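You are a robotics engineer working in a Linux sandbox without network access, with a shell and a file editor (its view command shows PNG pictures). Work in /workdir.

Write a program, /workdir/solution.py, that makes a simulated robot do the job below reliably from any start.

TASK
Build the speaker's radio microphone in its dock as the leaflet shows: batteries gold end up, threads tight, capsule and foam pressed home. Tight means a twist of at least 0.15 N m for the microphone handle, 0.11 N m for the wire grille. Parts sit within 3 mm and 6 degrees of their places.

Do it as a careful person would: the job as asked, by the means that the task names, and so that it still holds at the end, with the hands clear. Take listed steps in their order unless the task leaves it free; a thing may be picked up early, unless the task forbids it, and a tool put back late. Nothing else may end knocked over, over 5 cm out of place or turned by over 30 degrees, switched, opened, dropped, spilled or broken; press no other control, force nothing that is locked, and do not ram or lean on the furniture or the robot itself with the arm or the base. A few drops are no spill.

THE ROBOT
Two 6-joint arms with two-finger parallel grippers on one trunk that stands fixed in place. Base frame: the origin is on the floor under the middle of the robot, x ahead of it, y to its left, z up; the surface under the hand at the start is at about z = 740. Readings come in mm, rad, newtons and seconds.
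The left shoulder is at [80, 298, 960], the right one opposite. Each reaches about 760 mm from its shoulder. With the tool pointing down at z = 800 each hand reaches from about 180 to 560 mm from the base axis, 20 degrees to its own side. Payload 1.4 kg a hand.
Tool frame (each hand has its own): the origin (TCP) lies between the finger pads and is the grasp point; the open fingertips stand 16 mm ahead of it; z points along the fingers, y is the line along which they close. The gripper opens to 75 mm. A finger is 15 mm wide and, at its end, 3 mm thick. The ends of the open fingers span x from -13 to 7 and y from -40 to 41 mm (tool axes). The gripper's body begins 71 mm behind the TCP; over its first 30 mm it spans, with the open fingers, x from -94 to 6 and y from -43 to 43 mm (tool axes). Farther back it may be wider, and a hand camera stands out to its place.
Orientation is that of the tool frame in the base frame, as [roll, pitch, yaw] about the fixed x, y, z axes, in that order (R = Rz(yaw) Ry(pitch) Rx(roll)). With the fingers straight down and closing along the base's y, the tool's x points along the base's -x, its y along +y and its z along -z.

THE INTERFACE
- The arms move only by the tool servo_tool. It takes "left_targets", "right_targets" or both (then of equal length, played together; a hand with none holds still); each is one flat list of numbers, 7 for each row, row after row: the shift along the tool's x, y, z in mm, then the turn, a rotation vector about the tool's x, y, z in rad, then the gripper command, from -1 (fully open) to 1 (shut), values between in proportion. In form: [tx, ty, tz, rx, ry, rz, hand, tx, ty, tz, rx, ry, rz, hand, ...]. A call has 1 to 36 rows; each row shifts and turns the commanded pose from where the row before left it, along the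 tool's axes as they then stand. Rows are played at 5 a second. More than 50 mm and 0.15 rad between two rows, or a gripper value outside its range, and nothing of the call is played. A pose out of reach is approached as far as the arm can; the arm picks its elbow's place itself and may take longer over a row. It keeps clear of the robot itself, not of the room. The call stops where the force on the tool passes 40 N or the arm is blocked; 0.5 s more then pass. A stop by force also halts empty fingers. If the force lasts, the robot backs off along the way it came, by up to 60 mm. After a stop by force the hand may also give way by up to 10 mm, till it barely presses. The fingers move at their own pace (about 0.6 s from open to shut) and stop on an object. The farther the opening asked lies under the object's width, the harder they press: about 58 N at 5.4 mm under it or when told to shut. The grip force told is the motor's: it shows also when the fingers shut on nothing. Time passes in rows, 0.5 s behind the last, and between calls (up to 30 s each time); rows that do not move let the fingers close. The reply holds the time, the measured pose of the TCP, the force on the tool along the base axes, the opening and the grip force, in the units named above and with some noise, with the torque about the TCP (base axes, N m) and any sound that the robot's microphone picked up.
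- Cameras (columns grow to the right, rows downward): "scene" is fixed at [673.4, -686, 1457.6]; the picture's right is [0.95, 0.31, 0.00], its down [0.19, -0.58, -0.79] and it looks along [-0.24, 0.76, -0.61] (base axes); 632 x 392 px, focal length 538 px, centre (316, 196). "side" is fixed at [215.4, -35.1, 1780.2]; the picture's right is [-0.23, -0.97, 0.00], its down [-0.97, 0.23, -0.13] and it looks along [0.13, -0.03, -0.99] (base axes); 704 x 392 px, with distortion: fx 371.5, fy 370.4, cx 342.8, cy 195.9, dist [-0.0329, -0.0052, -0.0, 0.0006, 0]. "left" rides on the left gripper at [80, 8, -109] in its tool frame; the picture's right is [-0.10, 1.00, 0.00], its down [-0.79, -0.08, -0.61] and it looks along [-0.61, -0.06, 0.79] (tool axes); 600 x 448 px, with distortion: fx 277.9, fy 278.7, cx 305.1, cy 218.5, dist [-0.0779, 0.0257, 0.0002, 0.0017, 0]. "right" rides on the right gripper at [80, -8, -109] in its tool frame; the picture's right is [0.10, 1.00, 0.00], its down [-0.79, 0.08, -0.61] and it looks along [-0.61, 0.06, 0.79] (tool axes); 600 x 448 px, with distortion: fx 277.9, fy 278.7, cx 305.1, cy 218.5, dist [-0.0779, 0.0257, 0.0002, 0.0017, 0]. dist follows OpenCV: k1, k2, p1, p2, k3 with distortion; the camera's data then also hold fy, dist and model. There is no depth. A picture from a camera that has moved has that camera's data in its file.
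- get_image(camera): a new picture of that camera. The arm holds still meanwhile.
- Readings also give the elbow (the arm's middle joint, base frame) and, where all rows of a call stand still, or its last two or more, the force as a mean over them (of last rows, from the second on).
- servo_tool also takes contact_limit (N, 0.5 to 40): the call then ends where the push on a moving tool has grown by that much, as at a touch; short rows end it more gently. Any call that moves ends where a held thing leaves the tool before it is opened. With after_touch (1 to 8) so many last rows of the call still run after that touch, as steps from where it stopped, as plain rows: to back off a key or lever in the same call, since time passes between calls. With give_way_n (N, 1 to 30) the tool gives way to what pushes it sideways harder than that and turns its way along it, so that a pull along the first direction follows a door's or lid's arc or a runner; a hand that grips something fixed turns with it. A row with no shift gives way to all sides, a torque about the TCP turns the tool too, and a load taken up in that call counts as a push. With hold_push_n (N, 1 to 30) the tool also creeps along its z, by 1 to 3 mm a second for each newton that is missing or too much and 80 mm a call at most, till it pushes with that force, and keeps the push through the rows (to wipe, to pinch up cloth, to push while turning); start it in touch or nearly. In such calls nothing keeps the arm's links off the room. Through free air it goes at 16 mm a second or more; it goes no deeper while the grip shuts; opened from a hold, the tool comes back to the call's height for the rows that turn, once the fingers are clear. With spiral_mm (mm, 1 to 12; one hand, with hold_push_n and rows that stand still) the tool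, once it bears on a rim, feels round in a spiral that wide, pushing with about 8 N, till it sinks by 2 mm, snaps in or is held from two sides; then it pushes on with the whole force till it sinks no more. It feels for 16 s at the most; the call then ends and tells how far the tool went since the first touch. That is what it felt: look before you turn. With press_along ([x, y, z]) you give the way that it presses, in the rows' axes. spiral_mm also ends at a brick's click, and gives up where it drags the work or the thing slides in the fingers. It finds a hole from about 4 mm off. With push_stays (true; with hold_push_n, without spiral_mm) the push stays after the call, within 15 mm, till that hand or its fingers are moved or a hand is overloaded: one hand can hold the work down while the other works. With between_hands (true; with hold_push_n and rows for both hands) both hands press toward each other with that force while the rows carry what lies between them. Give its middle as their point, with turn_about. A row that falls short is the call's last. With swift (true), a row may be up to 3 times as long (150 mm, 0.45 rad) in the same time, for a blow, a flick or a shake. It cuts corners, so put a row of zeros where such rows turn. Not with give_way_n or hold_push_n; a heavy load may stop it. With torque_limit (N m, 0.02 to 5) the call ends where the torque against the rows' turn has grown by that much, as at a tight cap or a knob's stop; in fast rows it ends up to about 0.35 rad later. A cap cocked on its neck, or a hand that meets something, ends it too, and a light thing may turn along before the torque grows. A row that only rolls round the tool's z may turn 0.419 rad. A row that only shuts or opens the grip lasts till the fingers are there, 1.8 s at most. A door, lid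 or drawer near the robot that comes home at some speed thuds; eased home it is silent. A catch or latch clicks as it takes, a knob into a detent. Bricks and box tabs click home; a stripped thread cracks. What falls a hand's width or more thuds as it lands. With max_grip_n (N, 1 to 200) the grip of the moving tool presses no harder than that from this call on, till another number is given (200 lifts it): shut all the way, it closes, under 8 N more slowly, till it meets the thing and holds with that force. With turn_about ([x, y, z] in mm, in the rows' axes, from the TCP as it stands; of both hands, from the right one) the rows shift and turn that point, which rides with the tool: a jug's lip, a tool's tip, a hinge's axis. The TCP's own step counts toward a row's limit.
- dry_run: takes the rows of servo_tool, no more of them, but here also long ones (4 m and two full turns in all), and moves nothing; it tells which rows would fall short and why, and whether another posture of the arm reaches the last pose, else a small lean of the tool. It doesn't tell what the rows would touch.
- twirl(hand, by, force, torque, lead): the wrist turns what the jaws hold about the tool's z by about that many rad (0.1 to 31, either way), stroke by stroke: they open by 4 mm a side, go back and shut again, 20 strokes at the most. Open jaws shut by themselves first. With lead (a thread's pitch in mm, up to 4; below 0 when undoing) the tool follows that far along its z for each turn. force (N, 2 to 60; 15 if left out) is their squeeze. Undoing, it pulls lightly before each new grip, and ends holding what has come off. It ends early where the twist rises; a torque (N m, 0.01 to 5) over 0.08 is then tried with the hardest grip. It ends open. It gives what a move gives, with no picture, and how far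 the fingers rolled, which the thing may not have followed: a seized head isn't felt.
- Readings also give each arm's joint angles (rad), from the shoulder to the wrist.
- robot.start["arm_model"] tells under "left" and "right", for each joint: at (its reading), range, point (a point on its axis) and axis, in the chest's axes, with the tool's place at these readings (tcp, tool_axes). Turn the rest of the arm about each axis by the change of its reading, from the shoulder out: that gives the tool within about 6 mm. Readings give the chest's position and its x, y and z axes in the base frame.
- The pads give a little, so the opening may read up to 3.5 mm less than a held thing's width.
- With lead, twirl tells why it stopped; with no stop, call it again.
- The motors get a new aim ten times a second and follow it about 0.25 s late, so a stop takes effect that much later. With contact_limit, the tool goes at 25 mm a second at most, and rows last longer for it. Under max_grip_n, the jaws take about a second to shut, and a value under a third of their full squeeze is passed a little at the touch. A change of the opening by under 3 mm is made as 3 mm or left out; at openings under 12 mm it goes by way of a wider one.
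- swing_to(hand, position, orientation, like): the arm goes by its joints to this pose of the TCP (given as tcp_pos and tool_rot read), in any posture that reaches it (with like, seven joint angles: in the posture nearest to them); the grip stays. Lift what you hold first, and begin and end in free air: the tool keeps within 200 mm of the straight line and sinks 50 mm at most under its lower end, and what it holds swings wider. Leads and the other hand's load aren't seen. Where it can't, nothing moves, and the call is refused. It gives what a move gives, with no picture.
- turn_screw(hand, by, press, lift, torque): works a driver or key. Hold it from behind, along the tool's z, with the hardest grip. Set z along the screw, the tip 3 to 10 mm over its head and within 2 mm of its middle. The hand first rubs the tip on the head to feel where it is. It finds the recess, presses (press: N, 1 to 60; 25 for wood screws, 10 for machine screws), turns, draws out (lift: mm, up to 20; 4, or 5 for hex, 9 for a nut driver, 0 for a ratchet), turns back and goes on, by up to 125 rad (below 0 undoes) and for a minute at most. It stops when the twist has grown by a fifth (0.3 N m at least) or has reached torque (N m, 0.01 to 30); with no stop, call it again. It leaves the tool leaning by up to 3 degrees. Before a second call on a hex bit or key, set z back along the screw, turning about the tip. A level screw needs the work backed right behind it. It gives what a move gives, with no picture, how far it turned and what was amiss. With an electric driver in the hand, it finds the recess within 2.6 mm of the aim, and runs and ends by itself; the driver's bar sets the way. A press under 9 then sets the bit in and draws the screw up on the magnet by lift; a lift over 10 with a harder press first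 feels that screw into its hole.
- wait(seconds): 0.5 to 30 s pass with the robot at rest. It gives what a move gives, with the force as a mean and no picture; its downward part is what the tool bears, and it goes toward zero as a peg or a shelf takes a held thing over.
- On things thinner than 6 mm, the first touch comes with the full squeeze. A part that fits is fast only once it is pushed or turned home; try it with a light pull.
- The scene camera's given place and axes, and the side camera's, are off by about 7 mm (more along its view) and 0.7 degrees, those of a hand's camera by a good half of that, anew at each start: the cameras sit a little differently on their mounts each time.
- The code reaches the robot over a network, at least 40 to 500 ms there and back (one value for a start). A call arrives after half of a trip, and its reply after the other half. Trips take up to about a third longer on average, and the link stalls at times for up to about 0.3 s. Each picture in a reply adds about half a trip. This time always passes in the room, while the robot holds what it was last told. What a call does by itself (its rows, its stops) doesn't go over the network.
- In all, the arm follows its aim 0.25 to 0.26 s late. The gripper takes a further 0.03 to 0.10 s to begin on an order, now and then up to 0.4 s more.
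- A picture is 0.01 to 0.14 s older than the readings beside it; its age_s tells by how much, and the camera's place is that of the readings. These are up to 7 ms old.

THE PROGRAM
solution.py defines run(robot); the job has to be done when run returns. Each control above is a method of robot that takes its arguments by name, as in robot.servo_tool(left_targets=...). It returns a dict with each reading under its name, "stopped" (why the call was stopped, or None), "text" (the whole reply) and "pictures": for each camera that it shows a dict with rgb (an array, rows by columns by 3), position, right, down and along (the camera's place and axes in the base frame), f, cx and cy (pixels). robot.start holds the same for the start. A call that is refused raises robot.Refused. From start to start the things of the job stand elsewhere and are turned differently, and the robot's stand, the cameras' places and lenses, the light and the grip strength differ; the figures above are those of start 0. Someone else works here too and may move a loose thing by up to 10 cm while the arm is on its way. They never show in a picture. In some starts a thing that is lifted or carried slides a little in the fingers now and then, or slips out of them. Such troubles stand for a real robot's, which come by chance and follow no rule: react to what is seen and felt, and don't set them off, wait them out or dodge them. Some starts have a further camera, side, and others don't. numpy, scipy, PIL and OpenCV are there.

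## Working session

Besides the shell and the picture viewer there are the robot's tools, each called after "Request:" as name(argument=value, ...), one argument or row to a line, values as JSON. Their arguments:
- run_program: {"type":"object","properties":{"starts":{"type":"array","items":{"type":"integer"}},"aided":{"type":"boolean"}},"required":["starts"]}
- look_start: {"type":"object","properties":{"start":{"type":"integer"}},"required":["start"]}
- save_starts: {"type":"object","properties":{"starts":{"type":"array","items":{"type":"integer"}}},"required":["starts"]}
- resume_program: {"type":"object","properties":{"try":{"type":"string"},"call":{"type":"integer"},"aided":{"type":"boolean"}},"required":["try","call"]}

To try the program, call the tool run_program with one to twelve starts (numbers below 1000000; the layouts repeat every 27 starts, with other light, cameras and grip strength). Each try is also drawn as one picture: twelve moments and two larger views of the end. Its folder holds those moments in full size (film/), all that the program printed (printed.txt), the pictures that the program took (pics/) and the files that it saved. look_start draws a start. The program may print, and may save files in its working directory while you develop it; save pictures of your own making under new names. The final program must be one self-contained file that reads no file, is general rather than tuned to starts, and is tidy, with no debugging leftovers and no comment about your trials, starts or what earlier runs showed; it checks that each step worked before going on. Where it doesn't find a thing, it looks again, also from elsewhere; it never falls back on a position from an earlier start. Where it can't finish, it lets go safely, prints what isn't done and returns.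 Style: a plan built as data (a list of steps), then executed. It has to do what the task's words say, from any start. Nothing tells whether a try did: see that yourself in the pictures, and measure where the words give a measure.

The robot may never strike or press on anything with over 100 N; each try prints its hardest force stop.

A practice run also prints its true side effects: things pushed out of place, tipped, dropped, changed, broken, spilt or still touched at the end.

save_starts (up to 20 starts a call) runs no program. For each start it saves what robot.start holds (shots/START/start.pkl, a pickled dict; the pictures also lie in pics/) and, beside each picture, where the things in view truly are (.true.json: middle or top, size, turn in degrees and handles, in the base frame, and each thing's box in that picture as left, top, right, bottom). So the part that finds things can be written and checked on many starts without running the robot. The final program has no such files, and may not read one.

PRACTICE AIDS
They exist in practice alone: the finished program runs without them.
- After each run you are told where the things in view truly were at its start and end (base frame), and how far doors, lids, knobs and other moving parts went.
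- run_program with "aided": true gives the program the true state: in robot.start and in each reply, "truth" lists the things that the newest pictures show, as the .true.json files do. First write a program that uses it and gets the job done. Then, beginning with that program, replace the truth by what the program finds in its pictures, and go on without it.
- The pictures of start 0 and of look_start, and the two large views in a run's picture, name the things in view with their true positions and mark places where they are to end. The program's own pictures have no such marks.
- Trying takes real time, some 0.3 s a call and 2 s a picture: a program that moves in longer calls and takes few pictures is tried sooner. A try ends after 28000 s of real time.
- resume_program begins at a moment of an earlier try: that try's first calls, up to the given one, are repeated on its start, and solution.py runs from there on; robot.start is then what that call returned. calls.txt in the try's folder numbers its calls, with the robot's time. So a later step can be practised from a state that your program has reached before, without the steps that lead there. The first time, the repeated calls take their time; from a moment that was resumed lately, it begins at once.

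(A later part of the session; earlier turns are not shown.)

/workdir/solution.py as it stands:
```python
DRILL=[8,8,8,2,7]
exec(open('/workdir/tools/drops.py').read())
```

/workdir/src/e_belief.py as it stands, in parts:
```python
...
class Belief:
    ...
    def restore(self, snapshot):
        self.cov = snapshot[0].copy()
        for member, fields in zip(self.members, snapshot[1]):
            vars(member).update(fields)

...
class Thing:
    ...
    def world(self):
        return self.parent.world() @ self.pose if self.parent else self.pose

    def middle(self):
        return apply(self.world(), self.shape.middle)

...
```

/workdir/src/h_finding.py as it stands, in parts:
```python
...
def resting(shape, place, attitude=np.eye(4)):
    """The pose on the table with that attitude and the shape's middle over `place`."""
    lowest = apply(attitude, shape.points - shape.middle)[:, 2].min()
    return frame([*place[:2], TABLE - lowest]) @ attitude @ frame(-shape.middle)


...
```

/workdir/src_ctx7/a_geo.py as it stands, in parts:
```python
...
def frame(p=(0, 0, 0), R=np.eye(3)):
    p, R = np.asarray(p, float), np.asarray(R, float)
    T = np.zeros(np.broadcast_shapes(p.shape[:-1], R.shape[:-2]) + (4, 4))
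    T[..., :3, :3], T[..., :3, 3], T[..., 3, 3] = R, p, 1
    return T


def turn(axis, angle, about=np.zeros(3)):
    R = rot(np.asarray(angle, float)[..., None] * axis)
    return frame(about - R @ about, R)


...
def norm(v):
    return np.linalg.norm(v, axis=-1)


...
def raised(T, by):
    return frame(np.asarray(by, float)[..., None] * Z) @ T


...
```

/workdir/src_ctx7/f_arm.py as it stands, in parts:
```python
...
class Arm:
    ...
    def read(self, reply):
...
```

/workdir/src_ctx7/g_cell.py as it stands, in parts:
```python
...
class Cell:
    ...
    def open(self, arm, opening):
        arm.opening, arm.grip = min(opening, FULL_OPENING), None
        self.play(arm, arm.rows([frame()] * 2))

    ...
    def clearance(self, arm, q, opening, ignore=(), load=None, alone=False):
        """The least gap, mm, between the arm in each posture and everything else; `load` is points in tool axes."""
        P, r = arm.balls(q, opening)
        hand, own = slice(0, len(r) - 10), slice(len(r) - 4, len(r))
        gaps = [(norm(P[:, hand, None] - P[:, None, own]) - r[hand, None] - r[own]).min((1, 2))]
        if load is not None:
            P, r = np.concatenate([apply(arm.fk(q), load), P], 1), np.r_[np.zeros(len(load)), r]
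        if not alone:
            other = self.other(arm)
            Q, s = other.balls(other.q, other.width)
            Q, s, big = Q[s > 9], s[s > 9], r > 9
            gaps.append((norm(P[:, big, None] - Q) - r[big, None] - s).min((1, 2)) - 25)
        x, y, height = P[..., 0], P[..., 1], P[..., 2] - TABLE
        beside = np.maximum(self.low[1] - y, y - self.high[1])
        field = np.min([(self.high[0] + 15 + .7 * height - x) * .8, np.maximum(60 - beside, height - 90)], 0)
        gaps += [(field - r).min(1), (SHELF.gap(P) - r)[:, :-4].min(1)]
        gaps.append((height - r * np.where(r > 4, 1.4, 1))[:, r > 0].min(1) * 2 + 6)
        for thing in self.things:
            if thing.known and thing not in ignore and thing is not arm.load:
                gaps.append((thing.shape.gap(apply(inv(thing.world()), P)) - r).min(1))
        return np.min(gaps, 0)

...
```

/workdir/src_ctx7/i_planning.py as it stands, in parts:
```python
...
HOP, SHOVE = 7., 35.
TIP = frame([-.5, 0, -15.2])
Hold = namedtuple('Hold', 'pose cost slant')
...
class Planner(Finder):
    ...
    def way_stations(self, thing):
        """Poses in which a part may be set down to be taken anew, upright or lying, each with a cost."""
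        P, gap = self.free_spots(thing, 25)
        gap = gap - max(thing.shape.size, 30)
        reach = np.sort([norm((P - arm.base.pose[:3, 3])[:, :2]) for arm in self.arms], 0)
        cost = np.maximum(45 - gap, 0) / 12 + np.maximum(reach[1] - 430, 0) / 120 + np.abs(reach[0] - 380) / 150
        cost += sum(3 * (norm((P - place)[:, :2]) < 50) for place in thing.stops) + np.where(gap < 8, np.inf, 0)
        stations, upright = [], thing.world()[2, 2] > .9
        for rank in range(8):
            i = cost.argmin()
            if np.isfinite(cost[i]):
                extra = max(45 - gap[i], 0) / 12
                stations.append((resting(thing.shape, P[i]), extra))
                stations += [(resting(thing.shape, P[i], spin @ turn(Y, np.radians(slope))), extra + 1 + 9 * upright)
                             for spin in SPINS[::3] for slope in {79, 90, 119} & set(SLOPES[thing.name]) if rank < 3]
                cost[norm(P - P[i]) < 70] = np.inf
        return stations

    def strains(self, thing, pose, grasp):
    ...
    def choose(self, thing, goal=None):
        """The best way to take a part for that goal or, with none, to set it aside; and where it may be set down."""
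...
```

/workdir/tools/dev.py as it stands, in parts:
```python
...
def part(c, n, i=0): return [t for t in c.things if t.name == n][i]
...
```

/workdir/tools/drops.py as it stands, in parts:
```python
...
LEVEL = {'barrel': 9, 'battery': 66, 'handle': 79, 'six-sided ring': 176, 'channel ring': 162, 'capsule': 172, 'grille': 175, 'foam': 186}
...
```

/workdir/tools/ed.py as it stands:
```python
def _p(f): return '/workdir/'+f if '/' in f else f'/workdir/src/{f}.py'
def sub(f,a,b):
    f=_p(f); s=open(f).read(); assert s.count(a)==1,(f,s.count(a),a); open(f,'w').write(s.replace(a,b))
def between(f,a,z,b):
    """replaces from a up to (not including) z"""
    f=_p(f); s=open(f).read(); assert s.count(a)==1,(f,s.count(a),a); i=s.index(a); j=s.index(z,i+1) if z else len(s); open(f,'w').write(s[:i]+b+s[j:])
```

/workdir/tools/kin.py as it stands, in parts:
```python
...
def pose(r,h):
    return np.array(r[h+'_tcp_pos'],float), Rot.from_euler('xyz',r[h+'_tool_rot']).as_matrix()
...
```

Request:
run_program(
  starts=[18,19],
  aided=true,
)

```text
start 18: the program ran to its end; ended at 1788 s after 893 calls; force stops 0; side effects: none; picture: runs/039_start18/film.png
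truly, at the start (base frame, mm): microphone dock middle [423.0, -42.0, 755.0], turned -104.0 degrees; battery barrel middle [474.0, 227.0, 778.0], turned -46.0 degrees; slim battery middle [376.0, 194.0, 765.0], turned 176.0 degrees; slim battery middle [332.0, 195.0, 765.0], turned 125.0 degrees; six-sided ring middle [418.0, 116.0, 744.0], turned -5.0 degrees; channel ring middle [381.0, -188.0, 744.0], turned -143.0 degrees; microphone handle middle [211.0, 166.0, 760.0], turned 14.0 degrees; microphone capsule middle [406.0, -269.0, 751.0], turned 71.0 degrees; wire grille middle [255.0, -59.0, 766.0], turned 8.0 degrees; foam windscreen middle [318.0, -277.0, 763.0], turned 139.0 degrees; cell holder middle [298.0, 113.0, 753.0], turned -90.0 degrees; capsule holder middle [298.0, -172.0, 748.0], turned -90.0 degrees; pizza box inner wall middle [326.0, 368.0, 741.0], turned to 0.0 degrees (shut 90.0, open 0.0); pizza box wall top middle [326.0, 396.0, 741.0], turned to -0.0 degrees (shut 90.0, open 0.0); pizza box front wall middle [326.0, 424.0, 741.0], turned to -0.0 degrees (shut 90.0, open 0.0); pizza box right front ear middle [438.0, 424.0, 741.0], turned to -0.0 degrees (shut 90.0, open 0.0)
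truly, at the end (base frame, mm): microphone dock middle [388.0, 268.0, 755.0], turned -150.0 degrees; battery barrel middle [474.0, 227.0, 778.0], turned -46.0 degrees; slim battery middle [210.0, -82.0, 747.0], turned 46.0 degrees; slim battery middle [332.0, 195.0, 765.0], turned 125.0 degrees; six-sided ring middle [418.0, 116.0, 744.0], turned -5.0 degrees; channel ring middle [381.0, -188.0, 744.0], turned -143.0 degrees; microphone handle middle [210.0, 169.0, 759.0], turned 100.0 degrees; microphone capsule middle [558.0, -117.0, 751.0], turned -29.0 degrees; wire grille middle [175.0, -85.0, 766.0], turned 171.0 degrees; foam windscreen middle [318.0, -277.0, 763.0], turned 139.0 degrees; pizza box right front ear middle [438.0, 424.0, 741.0], turned to -0.0 degrees (shut 90.0, open 0.0); dip middle [528.0, 428.0, 763.0], turned -90.0 degrees; pizza box front wall middle [326.0, 424.0, 741.0], turned to -0.0 degrees (shut 90.0, open 0.0); pizza box right side middle [438.0, 541.0, 741.0], turned to 0.0 degrees (shut 90.0, open 0.0); olive pizza middle [528.0, 519.0, 759.0], turned -93.0 degrees; pizza box wall top middle [326.0, 396.0, 741.0], turned to -0.0 degrees (shut 90.0, open 0.0)
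truly, parts that move: pizza box inner wall turns from 90 (shut) to 0 (open) degrees: 0 at the start, 0 to 0 on the way, 0 at the end; pizza box wall top turns from 90 (shut) to 0 (open) degrees: -0 at the start, -0 to -0 on the way, -0 at the end; pizza box front wall turns from 90 (shut) to 0 (open) degrees: -0 at the start, -0 to -0 on the way, -0 at the end; pizza box right front ear turns from 90 (shut) to 0 (open) degrees: -0 at the start, -0 to -0 on the way, -0 at the end; pizza box left front ear turns from 90 (shut) to 0 (open) degrees: -0 at the start, -0 to -0 on the way, -0 at the end; pizza box left side turns from 90 (shut) to 0 (open) degrees: 0 at the start, 0 to 0 on the way, 0 at the end; pizza box right side turns from 90 (shut) to 0 (open) degrees: 0 at the start, 0 to 0 on the way, 0 at the end

start 19: the program ran to its end; ended at 1956 s after 1122 calls; force stops 0; side effects: rm grille on the floor; picture: runs/039_start19/film.png
truly, at the start (base frame, mm): microphone dock middle [529.0, -2.0, 755.0], turned -2.0 degrees; battery barrel middle [380.0, -10.0, 778.0], turned 95.0 degrees; slim battery middle [505.0, 248.0, 765.0], turned -31.0 degrees; slim battery middle [628.0, 52.0, 765.0], turned 107.0 degrees; six-sided ring middle [319.0, 235.0, 744.0], turned 111.0 degrees; channel ring middle [562.0, -253.0, 744.0], turned 9.0 degrees; microphone handle middle [529.0, 120.0, 760.0], turned -114.0 degrees; microphone capsule middle [436.0, -14.0, 751.0], turned -121.0 degrees; wire grille middle [645.0, -41.0, 766.0], turned 80.0 degrees; foam windscreen middle [320.0, -134.0, 763.0], turned 68.0 degrees; folded blue t-shirt middle [389.0, -487.0, 769.0], turned -89.0 degrees; folded blue t-shirt middle [385.0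, -485.0, 749.0], turned -91.0 degrees; cell holder middle [398.0, 163.0, 753.0], turned -90.0 degrees; pizza box inner wall middle [426.0, 418.0, 741.0], turned to 0.0 degrees (shut 90.0, open 0.0); pizza box wall top middle [426.0, 446.0, 741.0], turned to -0.0 degrees (shut 90.0, open 0.0); pizza box left front ear middle [315.0, 474.0, 741.0], turned to -0.0 degrees (shut 90.0, open 0.0)
truly, at the end (base frame, mm): microphone dock middle [389.0, 327.0, 755.0], turned -90.0 degrees; battery barrel middle [380.0, -10.0, 778.0], turned 95.0 degrees; slim battery middle [505.0, 248.0, 765.0], turned -31.0 degrees; slim battery middle [323.0, 35.0, 747.0], turned 45.0 degrees; six-sided ring middle [319.0, 235.0, 744.0], turned 111.0 degrees; channel ring middle [562.0, -253.0, 744.0], turned 9.0 degrees; microphone handle middle [559.0, 108.0, 760.0], turned -23.0 degrees; microphone capsule middle [493.0, -61.0, 751.0], turned 47.0 degrees; wire grille middle [-612.0, 986.0, 26.0], turned 28.0 degrees; foam windscreen middle [320.0, -134.0, 763.0], turned 68.0 degrees; capsule holder middle [390.0, -128.0, 748.0], turned -87.0 degrees; cell holder middle [399.0, 163.0, 753.0], turned -90.0 degrees; folded blue t-shirt middle [389.0, -487.0, 769.0], turned -89.0 degrees; folded blue t-shirt middle [385.0, -485.0, 749.0], turned -91.0 degrees; leaflet middle [809.0, 45.0, 873.0], turned -86.0 degrees
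truly, parts that move: pizza box inner wall turns from 90 (shut) to 0 (open) degrees: 0 at the start, 0 to 0 on the way, 0 at the end; pizza box wall top turns from 90 (shut) to 0 (open) degrees: -0 at the start, -0 to -0 on the way, -0 at the end; pizza box left front ear turns from 90 (shut) to 0 (open) degrees: -0 at the start, -0 to -0 on the way, -0 at the end; pizza box front wall turns from 90 (shut) to 0 (open) degrees: -0 at the start, -0 to -0 on the way, -0 at the end; pizza box left side turns from 90 (shut) to 0 (open) degrees: 0 at the start, 0 to 0 on the way, 0 at the end; pizza box right front ear turns from 90 (shut) to 0 (open) degrees: -0 at the start, -0 to -0 on the way, -0 at the end; pizza box right side turns from 90 (shut) to 0 (open) degrees: 0 at the start, 0 to 0 on the way, 0 at the end
```

```bash
cd /workdir; for s in 18 19; do grep -h "^CYCLE\|Traceback\|joint" runs/039_start$s/out.txt | cut -c1-260; echo; done
```

```text
   joint 0.54 [247.7 -51.5 774. ] None tilt 0
CYCLE [46] grille d40 h84 | l1 rec16/5s  | true [253, -54, 766] t0 err [-2.  0.  0.] t0
   joint 0.57 [ 348.1 -117.1  780. ] None tilt 159
CYCLE [72] grille d97 h105 | l1 rec42/15s  | true [363, -121, 766] t159 err [-2.  0. -0.] t159
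CYCLE [125] grille d0 hNone | r*17 l6 OK | true [254, -39, 766] t0 err [-2.  1.  0.] t0
   joint 0.64 [398.  -52.3 774. ] None tilt 159
CYCLE [162] grille d116 h110 | l1 rec68/30s  | true [401, -51, 766] t159 err [-3. -0.  0.] t159
   joint 0.63 [349.5 148.1 783. ] None tilt 180
   joint 0.52 [349.5 148.1 783. ] 765.0 tilt 180
CYCLE [240] grille d256 h187 | r*16 l6 l*12 l1 rec15/13s  | true [354, 144, 766] t180 err [-1.  1.  0.] t180
   joint 0.63 [347.3 135.5 774. ] None tilt 159
   joint 0.52 [365.4 145.2 771. ] None tilt 140
   joint 0.44 [365.4 145.2 771. ] 765.0 tilt 144
   joint 0.30 [ 141.7 -401.5  744. ] None tilt 90
   joint 0.35 [200.3 172.6 765. ] None tilt 90
   joint 0.31 [200.3 172.6 765. ] 759.0 tilt 90
   joint 0.57 [410.3 -54.5 771. ] None tilt 159
   joint 0.30 [ 546.3 -191.3  771. ] None tilt 140
   joint 0.31 [520.3 405.1 762. ] None tilt 0
   joint 0.38 [170.6 -73.1 771. ] None tilt 180
   joint 0.42 [176.  -84.7 759. ] None tilt 180
CYCLE [304] grille d0 hNone | <the grille had to be pushed clear> rec13/7s <the grille had to be pushed clear> rec71/50s r*17 <the grille is not where it should be> rec13/3s r*16 <the grille is not where it should be> rec125/28s  | true [175, -85, 766] t180 MI
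CYCLE [575] grille d111 hNone | UNKNOWN  | true [175, -85, 766] t180 MISSING
   joint 0.44 [366.4 204.8 753. ] 754.5 tilt 108
CYCLE [575] battery d111 h123 | l1 rec15/7s  | true [369, 200, 755] t110 err [-1.  1. -1.] t110
CYCLE [601] battery d17 h49 | l*21 l17 rec10/1s  | true [252, -38, 747] t90 err [-4.  2. -0.] t90
CYCLE [637] battery d0 hNone | l17 OK | true [210, -82, 747] t90 err [-4.  3. -0.] t90
CYCLE [657] capsule d260 h100 | r7 rec44/14s  | true [558, -117, 751] t90 err [-4. -2.  0.] t90
CYCLE [713] capsule d259 hNone | <no hand can take the capsule> rec21/4s <no hand can take the capsule> rec15/1s <no hand can take the capsule> rec17/1s <no hand can take the capsule> rec17/1s  | true [558, -117, 751] t90 err [-4. -1.  0.] t90
   joint 0.31 [520.9 406.  777. ] None tilt 79
CYCLE [783] capsule d0 hNone | <no hand can take the capsule> rec17/1s <no hand can take the capsule> rec15/1s <no hand can take the capsule> rec24/5s <no hand can take the capsule> rec54/16s  | true [558, -117, 751] t90 err [-4. -2.  0.] t90

   joint 0.51 [450.7 -71.5 768. ] None tilt 140
   joint 0.44 [450.7 -71.5 768. ] 763.5 tilt 144
CYCLE [101] grille d106 h118 | r*13 l5 rec16/11s  | true [449, -71, 766] t140 err [ 0. -1. -0.] t138
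   joint 0.66 [491.5 -94.9 765. ] None tilt 180
   joint 0.61 [ 317.8 -247.6  780. ] None tilt 159
   joint 0.60 [431.1  53.  777. ] None tilt 159
   joint 0.51 [431.1  53.  777. ] 765.0 tilt 162
CYCLE [152] grille d82 h102 | r*15 <the grille is not where it should be> rec13/5s r*24 <the grille is not where it should be> rec13/6s r*16 l*14 l1 rec15/9s  | true [426, 58, 766] t159 err [-0. -0.  0.] t159
   joint 0.57 [508.6   1.9 762. ] None tilt 159
   joint 0.67 [ 497.8 -154.7  765. ] None tilt 180
   joint 0.43 [ 515.8 -154.   777. ] None tilt 140
   joint 0.51 [ 464.1 -311.7  774. ] None tilt 180
CYCLE [287] grille d0 hNone | r*18 <the grille is not where it should be> rec13/5s r*16 r*15 <the grille is not where it should be> rec13/5s <the grille had to be pushed clear> rec13/3s r*16 <the grille is not where it should be> rec13/3s  | true [463, -310, 7
   joint 0.51 [ 449.6 -309.1  777. ] None tilt 159
   joint 0.54 [ 450.1 -317.1  774. ] None tilt 159
   joint 0.51 [ 449.1 -297.2  771. ] None tilt 140
   joint 0.51 [ 542.3 -240.1  759. ] None tilt 0
   joint 0.55 [351.6 -76.1 777. ] None tilt 159
   joint 0.49 [351.6 -76.1 777. ] 763.5 tilt 162
CYCLE [422] grille d82 hNone | <the grille had to be pushed clear> rec13/3s <the grille had to be pushed clear> rec13/3s <the grille had to be pushed clear> rec13/3s r*30 <the grille is not where it should be> rec21/10s  | true [348, -71, 766] t159 err [-0. -1
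   joint 0.57 [345.5 -76.2 768. ] None tilt 159
   joint 0.50 [345.5 -76.2 768. ] 765.0 tilt 162
   joint 0.57 [490.6 203.2 777. ] None tilt 159
   joint 0.47 [490.6 203.2 777. ] 763.5 tilt 162
CYCLE [517] grille d15 h34 | <the grille had to be pushed clear> rec13/12s r*21 l5 rec15/9s  | true [493, 209, 766] t159 err [0. 0. 0.] t157
   joint 0.59 [452.7  76.1 783. ] None tilt 159
   joint 0.46 [452.7  76.1 783. ] 765.0 tilt 162
   joint 0.56 [470.  -67.9 774. ] None tilt 159
   joint 0.58 [342.9 175.4 774. ] None tilt 159
   joint 0.48 [342.9 175.4 774. ] 765.0 tilt 162
CYCLE [578] grille d0 hNone | r*22 <the grille is not where it should be> rec14/11s r*21 <the grille is not where it should be> rec13/5s l*21 <the left arm was stopped: stopped in row 2 (left hand): the > rec15/8s r*23 l8 OK | true [315, 29, 766] t0 err [8. 5.
   joint 0.37 [626.8 452.2 759. ] None tilt 159
   joint 0.39 [613.  451.5 765. ] None tilt 159
   joint 0.33 [626.9 452.2 759. ] None tilt 79
   joint 0.34 [614.7 452.  768. ] None tilt 159
   joint 0.34 [614.8 452.  768. ] None tilt 0
   joint 0.38 [599.2 453.  780. ] None tilt 0
CYCLE [726] grille d74 h92 | l1 rec135/28s  | true [-612, 986, 26] t140 MISSING
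   joint 0.33 [607.3 450.  765. ] None tilt 159
CYCLE [874] battery d67 h92 | l*12 l4 rec51/9s  | true [495, -125, 747] t90 err [ 0. -1.  0.] t90
CYCLE [954] battery d116 h151 | r*14 l4 rec10/1s  | true [450, -30, 747] t90 err [ 1. -1.  0.] t90
CYCLE [1001] battery d0 hNone | <the battery had to be pushed clear> rec9/1s l22 OK | true [323, 35, 747] t90 err [ 0. -1.  0.] t90
CYCLE [1038] capsule d57 h68 | l5 rec9/1s  | true [455, 48, 752] t90 err [ 1.  0. -0.] t90
CYCLE [1058] capsule d83 h93 | l5 rec9/1s  | true [437, 77, 752] t90 err [ 0.  0. -0.] t90
CYCLE [1079] capsule d0 hNone | l*18 l5 l6 OK | true [493, -61, 751] t90 err [ 1. -1.  1.] t90
```

```bash
cd /workdir && grep -v checkpoint runs/039_start19/out.txt | cut -c1-170 | awk '/CYCLE \[101\]/{p=1} /CYCLE \[422\]/{p=0} p' | grep -v "joint\|review\|survey" | head -75
```

```text
CYCLE [101] grille d106 h118 | r*13 l5 rec16/11s  | true [449, -71, 766] t140 err [ 0. -1. -0.] t138
  pick grille right cost 15.0 opening 67 direct False
  [154] r w67.7 grille:0.64/110/1.0 est [450.6 -73.8 765.4] t138.0 y90 | [449.0, -71.0, 766.0] t140 y150.0 z[724.0, 807.0]
  [157] r w67.7 grille:0.71/136/1.0 est [450.2 -74.4 765.4] t137.9 y84 | [449.0, -71.0, 766.0] t140 y150.0 z[724.0, 807.0]
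  [162] r w47.2 grille:0.58/136/1.0 est [451.3 -74.6 826.7] t137.5 y84 | [450.0, -71.0, 826.0] t139 y150.0 z[785.0, 868.0]
  [165] r w47.2 grille:0.54/133/1.0 est [ 493.8 -135.2  805.3] t79.2 y89 | [492.0, -133.0, 805.0] t81 y3.0 z[768.0, 842.0]
  [176] r w63.4 grille:0.00/97/1.0 est [ 491.8 -137.   763.4] t79.0 y90 | [489.0, -89.0, 766.0] t180 y-26.0 z[740.0, 792.0]
setback the grille is not where it should be
  pick grille right cost 24.4 opening 67 direct False
  [191] r w67.7 grille:0.63/254/1.0 est [490.4 -92.9 765.7] t179.8 y180 | [489.0, -89.0, 766.0] t180 y-26.0 z[740.0, 792.0]
  [195] r w67.7 grille:0.56/127/1.0 est [490.8 -92.5 765.4] t179.9 y180 | [489.0, -89.0, 766.0] t180 y-26.0 z[740.0, 792.0]
  [198] r w46.5 grille:0.61/123/1.0 est [492.1 -93.2 819.4] t179.7 y180 | [490.0, -90.0, 819.0] t180 y-26.0 z[793.0, 845.0]
  [200] r w46.5 grille:0.65/121/0.9 est [ 361.9 -242.9  804.3] t119.8 y116 | [360.0, -239.0, 804.0] t120 y-80.0 z[764.0, 844.0]
  [209] r w63.4 grille:0.01/174/1.0 est [ 359.8 -245.   764.8] t119.0 y116 | [322.0, -244.0, 766.0] t159 y-57.0 z[730.0, 802.0]
setback the grille is not where it should be
  pick grille right cost 16.0 opening 67 direct False
  [226] r w69.0 grille:0.54/217/1.0 est [ 324.  -246.4  765.8] t158.5 y-176 | [322.0, -244.0, 766.0] t159 y-57.0 z[730.0, 802.0]
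  [230] r w69.0 grille:0.41/297/1.0 est [ 324.1 -246.4  765.8] t158.5 y-176 | [322.0, -244.0, 766.0] t159 y-57.0 z[730.0, 802.0]
  [233] r w47.5 grille:0.43/290/1.0 est [ 327.1 -246.5  823.4] t157.7 y-176 | [325.0, -243.0, 823.0] t159 y-57.0 z[786.0, 859.0]
  [236] r w47.5 grille:0.44/291/1.0 est [322.4  27.7 801.1] t80.0 y46 | [321.0, 30.0, 800.0] t81 y-54.0 z[763.0, 837.0]
  [242] r w63.7 grille:0.71/276/1.0 est [324.8  35.7 763.4] t78.0 y44 | [322.0, 38.0, 764.0] t78 y-56.0 z[725.0, 803.0]
  pick grille left cost 13.8 opening 67 direct False
  [245] l w67.7 grille:0.73/138/1.0 est [323.5  34.  763.4] t78.0 y44 | [322.0, 38.0, 764.0] t78 y-56.0 z[725.0, 803.0]
  [250] l w67.7 grille:0.77/140/1.0 est [323.5  34.2 763.6] t78.0 y44 | [322.0, 38.0, 764.0] t78 y-56.0 z[725.0, 803.0]
  [253] l w46.9 grille:0.82/141/1.0 est [323.6  35.  810. ] t78.0 y46 | [324.0, 41.0, 812.0] t88 y-44.0 z[777.0, 847.0]
  [255] l w46.2 grille:0.44/120/0.9 est [325.2  85.9 803.8] t1.3 y75 | [324.0, 90.0, 807.0] t12 y-48.0 z[775.0, 840.0]
  [261] l w63.4 grille:0.39/105/1.0 est [323.8  91.  766. ] t0.0 y75 | [324.0, 90.0, 766.0] t0 y-46.0 z[740.0, 792.0]
  pick grille left cost 1.2 opening 67 direct True
  [263] l w67.3 grille:0.62/123/1.0 est [323.8  87.7 766. ] t0.0 y75 | [324.0, 90.0, 766.0] t0 y-46.0 z[740.0, 792.0]
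  [267] l w67.3 grille:0.56/161/1.0 est [325.1  87.4 766. ] t0.0 y75 | [324.0, 90.0, 766.0] t0 y-46.0 z[740.0, 792.0]
  [270] l w45.5 grille:0.69/146/0.9 est [326.8  86.8 821.9] t0.6 y75 | [325.0, 90.0, 822.0] t1 y-46.0 z[796.0, 849.0]
setback the left arm was stopped: the held thing left the tool
CYCLE [152] grille d82 h102 | r*15 <the grille is not where it should be> rec13/5s r*24 <the grille is not where it should be> rec13/6s r*16 l*14 l1 rec15/9s  | true [426
  pick grille right cost 17.8 opening 67 direct False
  [290] r w67.7 grille:0.57/182/0.9 est [428.   55.2 765.8] t158.8 y-92 | [426.0, 58.0, 766.0] t159 y-96.0 z[733.0, 799.0]
  [295] r w67.7 grille:0.67/67/0.6 est [428.7  54.6 765.2] t158.9 y-92 | [426.0, 58.0, 766.0] t159 y-96.0 z[733.0, 799.0]
  [298] r w46.9 grille:0.85/108/0.9 est [429.2  53.8 817.9] t159.5 y-93 | [426.0, 58.0, 819.0] t160 y-97.0 z[786.0, 852.0]
  [300] r w46.9 grille:0.77/107/0.9 est [528.3 -30.9 803. ] t79.8 y170 | [526.0, -28.0, 804.0] t80 y171.0 z[765.0, 843.0]
  [309] r w63.7 grille:0.16/90/1.0 est [527.8 -29.  763.4] t79.0 y169 | [508.0, 6.0, 766.0] t159 y-118.0 z[729.0, 802.0]
setback the grille is not where it should be
  pick grille right cost 16.0 opening 67 direct False
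  [324] r w68.6 grille:0.55/216/1.0 est [509.4   2.4 765.7] t158.0 y-71 | [508.0, 6.0, 766.0] t159 y-118.0 z[729.0, 802.0]
  [329] r w68.6 grille:0.63/123/1.0 est [509.6   2.5 765.5] t158.1 y-71 | [508.0, 6.0, 766.0] t159 y-118.0 z[729.0, 802.0]
  [332] r w46.2 grille:0.71/112/0.9 est [509.1   1.9 821.3] t158.3 y-71 | [507.0, 5.0, 821.0] t160 y-118.0 z[785.0, 858.0]
  [334] r w46.2 grille:0.65/112/0.9 est [ 433.6 -231.9  805.5] t120.0 y-49 | [432.0, -228.0, 805.0] t122 y-82.0 z[766.0, 844.0]
  [340] r w63.4 grille:0.64/96/1.0 est [ 432.2 -233.2  764.8] t120.4 y-49 | [430.0, -229.0, 765.0] t119 y-83.0 z[726.0, 804.0]
  pick grille right cost 15.3 opening 67 direct False
  [342] r w67.3 grille:0.61/101/1.0 est [ 432.5 -233.2  764.8] t120.8 y-48 | [430.0, -229.0, 765.0] t119 y-83.0 z[726.0, 804.0]
  [345] r w67.3 grille:0.60/137/1.0 est [ 431.9 -232.9  764.8] t120.8 y-50 | [430.0, -229.0, 765.0] t119 y-83.0 z[726.0, 804.0]
  [348] r w46.2 grille:0.58/122/0.9 est [ 432.1 -232.5  823. ] t121.0 y-50 | [431.0, -229.0, 823.0] t119 y-84.0 z[783.0, 862.0]
  [350] r w46.2 grille:0.48/122/0.9 est [ 490.7 -199.1  801. ] t79.9 y163 | [489.0, -195.0, 801.0] t77 y173.0 z[765.0, 837.0]
  [359] r w63.4 grille:0.00/96/1.0 est [ 491.8 -197.   763.4] t79.0 y162 | [496.0, -148.0, 766.0] t180 y163.0 z[740.0, 792.0]
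setback the grille is not where it should be
  [374] r w0.3 grille:0.59/209/1.0 est [ 498.4 -151.4  765.9] t179.8 y-180 | [496.0, -148.0, 766.0] t180 y163.0 z[740.0, 792.0]
setback the grille had to be pushed clear
  pick grille right cost 15.6 opening 67 direct False
  [392] r w67.7 grille:0.69/114/1.0 est [ 516.3 -152.9  765.3] t139.6 y-7 | [515.0, -149.0, 766.0] t140 y159.0 z[727.0, 804.0]
  [395] r w67.7 grille:0.57/135/1.0 est [ 516.4 -152.7  765.1] t139.7 y-8 | [515.0, -149.0, 766.0] t140 y159.0 z[727.0, 804.0]
  [398] r w47.2 grille:0.67/127/0.9 est [ 514.  -153.1  824.5] t139.1 y-8 | [513.0, -150.0, 824.0] t138 y159.0 z[785.0, 863.0]
  [400] r w47.2 grille:0.66/126/0.9 est [ 469.5 -266.4  799.5] t79.6 y-34 | [467.0, -262.0, 798.0] t79 y158.0 z[761.0, 835.0]
  [409] r w63.4 grille:0.01/96/1.0 est [ 467.8 -269.   763.4] t79.0 y-35 | [463.0, -310.0, 766.0] t180 y-146.0 z[740.0, 792.0]
setback the grille is not where it should be
CYCLE [287] grille d0 hNone | r*18 <the grille is not where it should be> rec13/5s r*16 r*15 <the grille is not where it should be> rec13/5s <the grille had to be pushed 
  [424] r w21.1 grille:0.52/197/0.9 est [ 465.6 -314.2  765.9] t179.9 y180 | [463.0, -310.0, 766.0] t180 y-146.0 z[740.0, 792.0]
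setback the grille had to be pushed clear
  [442] r w15.2 grille:0.48/198/1.0 est [ 454.6 -308.   765.9] t157.0 y145 | [452.0, -303.0, 766.0] t159 y-147.0 z[730.0, 802.0]
setback the grille had to be pushed clear
  [460] r w0.0 grille:0.59/179/1.0 est [ 454.3 -314.8  765.7] t159.1 y-176 | [451.0, -310.0, 766.0] t159 y-147.0 z[730.0, 802.0]
setback the grille had to be pushed clear
  pick grille right cost 30.0 opening 67 direct False
  [478] r w69.0 grille:0.62/191/1.0 est [ 452.7 -296.9  765.4] t139.6 y124 | [449.0, -294.0, 765.0] t139 y-143.0 z[730.0, 801.0]
  [481] r w69.0 grille:0.61/125/1.0 est [ 452.2 -297.9  765.4] t139.6 y121 | [449.0, -294.0, 765.0] t139 y-143.0 z[730.0, 801.0]
  [485] r w46.5 grille:0.69/114/0.9 est [ 451.1 -299.1  822.3] t139.6 y121 | [448.0, -295.0, 822.0] t139 y-143.0 z[785.0, 860.0]
  [487] r w46.5 grille:0.62/114/0.9 est [320.6 -51.2 803. ] t119.3 y135 | [318.0, -47.0, 803.0] t119 y-130.0 z[769.0, 837.0]
  [496] r w63.4 grille:0.03/177/1.0 est [323.8 -53.  764.8] t119.0 y135 | [348.0, -71.0, 766.0] t159 y-127.0 z[731.0, 801.0]
```

```bash
cd /workdir && cat > /tmp/e.py <<'E'
exec(open('tools/ed.py').read())
sub('i_planning','''                stations += [(resting(thing.shape, P[i], spin @ turn(Y, np.radians(slope))), extra + 1 + 9 * upright)
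                             for spin in SPINS[::3] for slope in {79, 90, 119} & set(SLOPES[thing.name]) if rank < 3]
                cost[norm(P - P[i]) < 70] = np.inf
        return stations
''','''                stations += [(resting(thing.shape, P[i], spin @ turn(Y, np.radians(slope))), extra + risk + 9 * upright)
                             for spin in SPINS[::3] for slope, risk in LYING.items()
                             if slope in SLOPES[thing.name] and rank < 3]
                cost[norm(P - P[i]) < 70] = np.inf
        holder = self.things[-1]
        if thing.name == 'grille' and not upright and holder.known:
            stations += [(holder.pose @ frame(CRADLE) @ spin @ turn(Y, slope) @ frame(-BALL), 1)
                         for spin in SPINS for slope in np.radians([70, 85, 100, 120])]
        return stations
''')
sub('i_planning','''TIP = frame(''','''# A part may be laid down at these slopes, at these costs. The grille tends to roll away, unless its BALL lies in the
# CRADLE that the bore of the capsule holder makes.
LYING = {90: 1, 79: 14, 119: 12}
BALL, CRADLE = 28.6 * Z, 38.3 * Z
TIP = frame(''')
sub('g_cell','''        beside = np.maximum(self.low[1] - y, y - self.high[1])
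        field = np.min([(self.high[0] + 15 + .7 * height - x) * .8, np.maximum(60 - beside, height - 90)], 0)
''','''        field = [self.low, self.high] + [t.middle()[:2] + 8 * X[:2] for t in self.parts if t.known and not t.parent]
        (_, right), (back, left) = np.min(field, 0), np.max(field, 0)
        beside = np.maximum(right - y, y - left)
        field = np.min([(back + 15 + .7 * height - x) * .8, np.maximum(60 - beside, height - 90)], 0)
''')
E
python3 /tmp/e.py; printf "DRILL=[8,8,8]\nexec(open('/workdir/tools/drops.py').read())\n" > solution.py; python3 - <<'E'
exec(open('/workdir/tools/drops.py').read())
for run,cp,name in (('039_start18',713,'capsule'),('039_start19',152,'grille'),('039_start19',287,'grille'),('039_start19',422,'grille'),('039_start18',304,'grille'),('039_start18',125,'grille')):
    class R: start={}
    c=restore(f'runs/{run}/cp_{cp}.pkl',R); t=part(c,name); t0=time.time()
    ch,st=c.choose(t,Goal(raised(c.dock.world(),LEVEL[name]),40)); print(run,cp,t.middle(),t.pose[2,2].round(2),'cost %.1f'%ch.cost,ch.direct,len(st),'%.1fs'%(time.time()-t0), c.things[-1].known)
E
```

```text
039_start18 713 [ 551.5 -116.3  751.1] 0.0 cost 14.6 False 32 0.9s True
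039_start19 152 [451.2 -73.4 765.4] -0.75 cost 12.1 False 152 1.6s True
039_start19 287 [428.   55.2 765.8] -0.93 cost 14.9 False 152 2.3s True
039_start19 422 [ 465.1 -314.5  765.9] -1.0 cost 16.1 False 152 2.3s True
039_start18 304 [349.6 147.8 765.9] -1.0 cost 18.0 False 152 2.3s True
039_start18 125 [ 356.2 -117.5  765.7] -0.94 cost 13.6 False 152 2.3s True
```

Request:
run_program(
  starts=[20,21],
  aided=true,
)

```text
start 20: the program ran to its end; ended at 532 s after 312 calls; force stops 0; side effects: none; picture: runs/040_start20/film.png
truly, at the start (base frame, mm): microphone dock middle [435.0, -2.0, 755.0], turned 96.0 degrees; battery barrel middle [197.0, 308.0, 778.0], turned -24.0 degrees; slim battery middle [316.0, 57.0, 765.0], turned 98.0 degrees; slim battery middle [240.0, -33.0, 765.0], turned -139.0 degrees; six-sided ring middle [216.0, 35.0, 744.0], turned 139.0 degrees; channel ring middle [524.0, 161.0, 744.0], turned 85.0 degrees; microphone handle middle [434.0, 156.0, 760.0], turned -60.0 degrees; microphone capsule middle [392.0, -133.0, 751.0], turned -175.0 degrees; wire grille middle [475.0, -122.0, 766.0], turned 94.0 degrees; foam windscreen middle [272.0, -206.0, 763.0], turned -4.0 degrees; capsule holder middle [298.0, -122.0, 748.0], turned -90.0 degrees; cell holder middle [298.0, 163.0, 753.0], turned -90.0 degrees; pizza box inner wall middle [326.0, 418.0, 741.0], turned to 0.0 degrees (shut 90.0, open 0.0); pizza box wall top middle [326.0, 446.0, 741.0], turned to -0.0 degrees (shut 90.0, open 0.0); pizza box front wall middle [326.0, 474.0, 741.0], turned to -0.0 degrees (shut 90.0, open 0.0); pizza box right front ear middle [438.0, 474.0, 741.0], turned to -0.0 degrees (shut 90.0, open 0.0)
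truly, at the end (base frame, mm): microphone dock middle [412.0, 317.0, 755.0], turned 75.0 degrees; battery barrel middle [197.0, 308.0, 778.0], turned -24.0 degrees; slim battery middle [314.0, 81.0, 766.0], turned 80.0 degrees; slim battery middle [240.0, -33.0, 765.0], turned -139.0 degrees; six-sided ring middle [216.0, 35.0, 744.0], turned 139.0 degrees; channel ring middle [524.0, 161.0, 744.0], turned 85.0 degrees; microphone handle middle [434.0, 156.0, 760.0], turned -60.0 degrees; microphone capsule middle [392.0, -133.0, 751.0], turned -175.0 degrees; wire grille middle [298.0, -119.0, 779.0], turned 161.0 degrees; foam windscreen middle [272.0, -206.0, 763.0], turned -4.0 degrees; dip middle [528.0, 478.0, 763.0], turned -90.0 degrees; pizza box right front ear middle [438.0, 474.0, 741.0], turned to -0.0 degrees (shut 90.0, open 0.0); pizza box inner wall middle [326.0, 418.0, 741.0], turned to 0.0 degrees (shut 90.0, open 0.0); pizza box wall top middle [326.0, 446.0, 741.0], turned to -0.0 degrees (shut 90.0, open 0.0); pizza box front wall middle [326.0, 474.0, 741.0], turned to -0.0 degrees (shut 90.0, open 0.0); olive pizza middle [528.0, 569.0, 759.0], turned -93.0 degrees
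truly, parts that move: pizza box inner wall turns from 90 (shut) to 0 (open) degrees: 0 at the start, 0 to 0 on the way, 0 at the end; pizza box wall top turns from 90 (shut) to 0 (open) degrees: -0 at the start, -0 to -0 on the way, -0 at the end; pizza box front wall turns from 90 (shut) to 0 (open) degrees: -0 at the start, -0 to -0 on the way, -0 at the end; pizza box right front ear turns from 90 (shut) to 0 (open) degrees: -0 at the start, -0 to -0 on the way, -0 at the end; pizza box left front ear turns from 90 (shut) to 0 (open) degrees: -0 at the start, -0 to -0 on the way, -0 at the end; pizza box left side turns from 90 (shut) to 0 (open) degrees: 0 at the start, 0 to 0 on the way, 0 at the end; pizza box right side turns from 90 (shut) to 0 (open) degrees: 0 at the start, 0 to 0 on the way, 0 at the end

start 21: the program ran to its end; ended at 796 s after 454 calls; force stops 0; side effects: none; picture: runs/040_start21/film.png
truly, at the start (base frame, mm): microphone dock middle [379.0, 42.0, 755.0], turned -69.0 degrees; battery barrel middle [607.0, 252.0, 778.0], turned -173.0 degrees; slim battery middle [421.0, 361.0, 765.0], turned 99.0 degrees; slim battery middle [552.0, 226.0, 765.0], turned -120.0 degrees; six-sided ring middle [623.0, 31.0, 744.0], turned -124.0 degrees; channel ring middle [529.0, -135.0, 744.0], turned -93.0 degrees; microphone handle middle [522.0, 125.0, 760.0], turned 90.0 degrees; microphone capsule middle [571.0, 23.0, 751.0], turned 179.0 degrees; wire grille middle [318.0, -119.0, 766.0], turned 168.0 degrees; foam windscreen middle [504.0, -1.0, 763.0], turned 174.0 degrees; folded blue t-shirt middle [389.0, -437.0, 769.0], turned -89.0 degrees; cell holder middle [398.0, 213.0, 753.0], turned -90.0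 degrees; folded blue t-shirt middle [385.0, -435.0, 749.0], turned -91.0 degrees; capsule holder middle [398.0, -72.0, 748.0], turned -90.0 degrees; pizza box inner wall middle [426.0, 468.0, 741.0], turned to 0.0 degrees (shut 90.0, open 0.0); pizza box wall top middle [426.0, 496.0, 741.0], turned to -0.0 degrees (shut 90.0, open 0.0)
truly, at the end (base frame, mm): microphone dock middle [393.0, 44.0, 755.0], turned -148.0 degrees; battery barrel middle [607.0, 252.0, 778.0], turned -173.0 degrees; slim battery middle [508.0, 225.0, 747.0], turned 98.0 degrees; slim battery middle [552.0, 226.0, 765.0], turned -120.0 degrees; six-sided ring middle [623.0, 31.0, 744.0], turned -124.0 degrees; channel ring middle [529.0, -135.0, 744.0], turned -93.0 degrees; microphone handle middle [522.0, 125.0, 760.0], turned 90.0 degrees; microphone capsule middle [571.0, 23.0, 751.0], turned 179.0 degrees; wire grille middle [445.0, 420.0, 765.0], turned -155.0 degrees; foam windscreen middle [504.0, -1.0, 763.0], turned 174.0 degrees; capsule holder middle [399.0, -78.0, 748.0], turned -91.0 degrees; folded blue t-shirt middle [385.0, -435.0, 749.0], turned -91.0 degrees; folded blue t-shirt middle [389.0, -437.0, 769.0], turned -89.0 degrees; pizza box left front ear middle [315.0, 524.0, 742.0], turned to -0.0 degrees (shut 90.0, open 0.0); pizza box left side middle [315.0, 641.0, 742.0], turned to -0.0 degrees (shut 90.0, open 0.0); pizza box wall top middle [426.0, 496.0, 742.0], turned to -0.0 degrees (shut 90.0, open 0.0)
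truly, parts that move: pizza box inner wall turns from 90 (shut) to 0 (open) degrees: 0 at the start, 0 to 0 on the way, 0 at the end; pizza box wall top turns from 90 (shut) to 0 (open) degrees: -0 at the start, -0 to -0 on the way, -0 at the end; pizza box left front ear turns from 90 (shut) to 0 (open) degrees: -0 at the start, -0 to -0 on the way, -0 at the end; pizza box front wall turns from 90 (shut) to 0 (open) degrees: -0 at the start, -0 to -0 on the way, -0 at the end; pizza box left side turns from 90 (shut) to 0 (open) degrees: 0 at the start, 0 to 0 on the way, -0 at the end; pizza box right front ear turns from 90 (shut) to 0 (open) degrees: -0 at the start, -0 to -0 on the way, 0 at the end; pizza box right side turns from 90 (shut) to 0 (open) degrees: -0 at the start, -0 to -0 on the way, -0 at the end
```

```bash
cd /workdir; for s in 20 21; do grep -h "^CYCLE\|Traceback" runs/040_start$s/out.txt | cut -c7-330; echo; done
```

```text
[48] grille d323 h205 | l5 rec47/22s  | true [352, 59, 766] t159 err [2. 2. 0.] t159
[110] grille d30 h86 | r*13 <the grille is not where it should be> rec13/8s r*14 l3 rec135/37s  | true [298, -119, 779] t79 MISSING
[312] grille d118 hNone | UNKNOWN  | true [298, -119, 779] t79 MISSING
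[312] grille d90 hNone | UNKNOWN  | true [298, -119, 779] t79 MISSING

[47] grille d114 h153 | l1 rec16/6s  | true [409, -137, 766] t180 err [-2. -2. -0.] t180
[75] grille d70 h95 | l*16 <the grille is not where it should be> rec14/7s r*16 <the grille is not where it should be> rec13/7s r*14 l4 rec18/10s  | true [353, -85, 766] t159 err [ 0. -0. -0.] t159
[194] grille d0 hNone | l*16 r*13 l4 OK | true [337, 374, 766] t0 err [-1.  1.  0.] t0
[251] grille d49 h81 | l2 rec15/3s  | true [337, 374, 766] t0 err [-1.  1.  0.] t0
[274] grille d103 h110 | l2 rec41/9s  | true [455, 406, 766] t159 err [-1.  1. -0.] t159
[325] grille d0 hNone | <the grille had to be pushed clear> rec124/30s UNKNOWN  | true [445, 420, 765] t139 MISSING
[454] grille d281 hNone | UNKNOWN  | true [445, 420, 765] t139 MISSING
```

```bash
cd /workdir && f() { grep -v checkpoint runs/$1/out.txt | cut -c1-170 | awk "/CYCLE \[$2\]/{p=1} /CYCLE \[$3\]/{p=0} p" | grep -v "review\|survey"; }; f 040_start20 48 110; f 040_start21 47 251 | grep -v "^  \[.*w6[78]"; f 040_start21 274 325
```

```text
CYCLE [48] grille d323 h205 | l5 rec47/22s  | true [352, 59, 766] t159 err [2. 2. 0.] t159
  pick grille right cost 13.1 opening 67 direct False
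  [113] r w67.0 grille:0.46/164/0.8 est [347.5  63.4 765.7] t158.7 y-1 | [352.0, 59.0, 766.0] t159 y36.0 z[730.0, 802.0]
  [117] r w67.0 grille:0.69/70/0.6 est [345.7  62.3 765.7] t158.7 y-3 | [352.0, 59.0, 766.0] t159 y36.0 z[730.0, 802.0]
  [121] r w47.3 grille:0.61/108/0.9 est [346.4  61.5 822.8] t158.5 y-4 | [352.0, 59.0, 823.0] t159 y37.0 z[786.0, 860.0]
  [123] r w47.3 grille:0.66/109/0.9 est [ 300.  -119.2  817.6] t85.9 y91 | [305.0, -122.0, 816.0] t86 y78.0 z[781.0, 852.0]
  [132] r w63.3 grille:0.01/93/1.0 est [ 296.4 -120.5  778. ] t85.0 y94 | [256.0, -99.0, 766.0] t159 y46.0 z[730.0, 802.0]
setback the grille is not where it should be
   joint 0.49 [250.7 -96.5 774. ] None tilt 159
   joint 0.44 [250.7 -96.5 774. ] 765.0 tilt 162
  pick grille right cost 13.7 opening 67 direct False
  [147] r w69.0 grille:0.64/209/1.0 est [253.3 -95.  765.8] t156.5 y161 | [256.0, -99.0, 766.0] t159 y46.0 z[730.0, 802.0]
  [152] r w69.0 grille:0.51/271/1.0 est [253.3 -95.  765.7] t156.6 y161 | [256.0, -99.0, 766.0] t159 y46.0 z[730.0, 802.0]
  [156] r w46.3 grille:0.62/259/1.0 est [253.9 -93.1 813.6] t156.4 y161 | [258.0, -97.0, 814.0] t159 y44.0 z[778.0, 849.0]
  [159] r w46.3 grille:0.50/259/1.0 est [ 291.8 -123.3  814.7] t70.7 y117 | [295.0, -127.0, 814.0] t75 y169.0 z[775.0, 854.0]
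  [165] r w63.3 grille:0.46/242/0.9 est [ 296.9 -115.2  777.3] t70.1 y121 | [299.0, -121.0, 779.0] t80 y161.0 z[741.0, 817.0]
  pick grille left cost 3.2 opening 67 direct True
  [168] l w68.8 grille:0.70/116/1.0 est [ 297.1 -116.7  778.4] t70.2 y121 | [299.0, -121.0, 779.0] t80 y161.0 z[741.0, 817.0]
  [173] l w68.8 grille:0.67/139/0.9 est [ 294.3 -115.8  778.2] t70.4 y117 | [299.0, -121.0, 779.0] t80 y161.0 z[741.0, 817.0]
setback the left arm was stopped: the held thing left the tool
   joint 0.36 [ 291.1 -119.4  780. ] None tilt 159
   joint 0.33 [509.9 450.9 768. ] None tilt 140
   joint 0.36 [ 291.  -119.5  780. ] None tilt 180
   joint 0.35 [ 293.4 -118.5  780. ] None tilt 159
   joint 0.32 [508.  453.2 774. ] None tilt 140
   joint 0.31 [525.3 453.9 762. ] None tilt 140
   joint 0.31 [508.2 453.1 774. ] None tilt 0
CYCLE [47] grille d114 h153 | l1 rec16/6s  | true [409, -137, 766] t180 err [-2. -2. -0.] t180
  pick grille left cost 16.3 opening 67 direct False
  [88] l w47.3 grille:0.83/127/1.0 est [ 411.7 -144.6  814.7] t179.7 y180 | [407.0, -136.0, 815.0] t180 y-54.0 z[789.0, 841.0]
  [91] l w47.3 grille:0.56/233/1.0 est [399.5 -83.7 818.6] t100.0 y138 | [394.0, -75.0, 817.0] t100 y-52.0 z[779.0, 856.0]
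  [100] l w63.5 grille:0.01/181/1.0 est [400.7 -84.  778.9] t99.5 y137 | [424.0, -33.0, 766.0] t174 y-59.0 z[737.0, 796.0]
setback the grille is not where it should be
   joint 0.57 [431.4 -42.1 774. ] None tilt 180
   joint 0.52 [431.4 -42.1 774. ] 766.5 tilt 180
  pick grille right cost 16.1 opening 67 direct False
  [122] r w46.4 grille:0.47/111/0.9 est [428.7 -42.8 817.3] t179.5 y-180 | [423.0, -34.0, 817.0] t174 y-59.0 z[787.0, 846.0]
  [125] r w46.4 grille:0.71/114/0.9 est [402.6 -86.6 812.5] t85.5 y24 | [397.0, -78.0, 815.0] t80 y-146.0 z[777.0, 854.0]
  [134] r w63.5 grille:0.09/166/1.0 est [402.9 -87.9 778.1] t84.8 y24 | [385.0, -33.0, 766.0] t159 y139.0 z[731.0, 801.0]
setback the grille is not where it should be
   joint 0.56 [398.6 -44.6 762. ] None tilt 159
   joint 0.48 [398.6 -44.6 762. ] 765.0 tilt 162
  pick grille right cost 14.3 opening 67 direct False
  [156] r w47.3 grille:0.70/113/1.0 est [389.6 -45.1 818.9] t159.7 y151 | [383.0, -34.0, 819.0] t160 y140.0 z[785.0, 852.0]
  [159] r w47.3 grille:0.71/113/1.0 est [405.5 -91.5 813.8] t70.8 y45 | [400.0, -81.0, 812.0] t69 y53.0 z[771.0, 853.0]
  [165] r w63.5 grille:0.63/90/1.0 est [398.7 -88.4 777.4] t67.3 y46 | [392.0, -78.0, 780.0] t94 y20.0 z[743.0, 816.0]
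  pick grille left cost 4.3 opening 67 direct True
  [174] l w46.4 grille:0.80/137/0.9 est [395.8 -86.7 826.1] t66.9 y46 | [390.0, -77.0, 827.0] t94 y19.0 z[791.0, 863.0]
setback the left arm was stopped: the held thing left the tool
   joint 0.66 [356.9 -96.7 774. ] None tilt 159
   joint 0.56 [356.9 -96.7 774. ] 765.0 tilt 162
CYCLE [75] grille d70 h95 | l*16 <the grille is not where it should be> rec14/7s r*16 <the grille is not where it should be> rec13/7s r*14 l4 rec18/10s  | true [353, -85,
  pick grille left cost 15.9 opening 67 direct False
  [203] l w47.6 grille:0.63/125/1.0 est [360.6 -92.7 821.5] t159.1 y-163 | [354.0, -83.0, 822.0] t159 y-145.0 z[788.0, 857.0]
  [206] l w47.6 grille:0.67/126/1.0 est [406.5 -85.1 818. ] t120.5 y30 | [400.0, -74.0, 818.0] t121 y59.0 z[784.0, 853.0]
  [212] l w63.5 grille:0.47/183/1.0 est [407.3 -86.4 779.6] t120.5 y31 | [400.0, -77.0, 780.0] t127 y59.0 z[744.0, 816.0]
  pick grille right cost 12.9 opening 67 direct False
  [222] r w47.6 grille:0.56/127/0.9 est [406.2 -88.1 830.4] t121.0 y31 | [398.0, -78.0, 832.0] t127 y59.0 z[797.0, 868.0]
  [224] r w47.6 grille:0.65/129/0.9 est [409.1 -91.3 815.1] t70.5 y-174 | [402.0, -81.0, 817.0] t76 y145.0 z[786.0, 848.0]
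  [230] r w63.5 grille:0.65/99/1.0 est [407.9 -88.8 777.4] t72.4 y-171 | [402.0, -78.0, 779.0] t83 y-164.0 z[748.0, 809.0]
  pick grille left cost 4.3 opening 67 direct True
  [241] l w47.0 grille:0.83/148/1.0 est [406.7 -87.4 822.7] t72.6 y-172 | [399.0, -76.0, 823.0] t83 y-177.0 z[794.0, 853.0]
  [245] l w46.1 grille:0.70/142/0.9 est [341.4 362.5 803.2] t1.0 y-165 | [333.0, 373.0, 802.0] t11 y-178.0 z[771.0, 832.0]
  [251] l w63.2 grille:0.68/118/1.0 est [342.5 362.9 766. ] t0.0 y-165 | [337.0, 374.0, 766.0] t0 y-177.0 z[740.0, 792.0]
CYCLE [194] grille d0 hNone | l*16 r*13 l4 OK | true [337, 374, 766] t0 err [-1.  1.  0.] t0
  pick grille left cost 1.9 opening 67 direct True
setback the left arm was stopped: the held thing left the tool
   joint 0.63 [342.7 363.4 774. ] None tilt 0
CYCLE [274] grille d103 h110 | l2 rec41/9s  | true [455, 406, 766] t159 err [-1.  1. -0.] t159
  [327] l w0.0 grille:0.59/184/1.0 est [460.2 395.  765.8] t158.9 y-135 | [456.0, 406.0, 766.0] t159 y-169.0 z[730.0, 802.0]
setback the grille had to be pushed clear
   joint 0.31 [616.5 489.5 768. ] None tilt 159
   joint 0.33 [616.8 489.2 768. ] None tilt 159
   joint 0.34 [607.5 488.6 771. ] None tilt 0
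```

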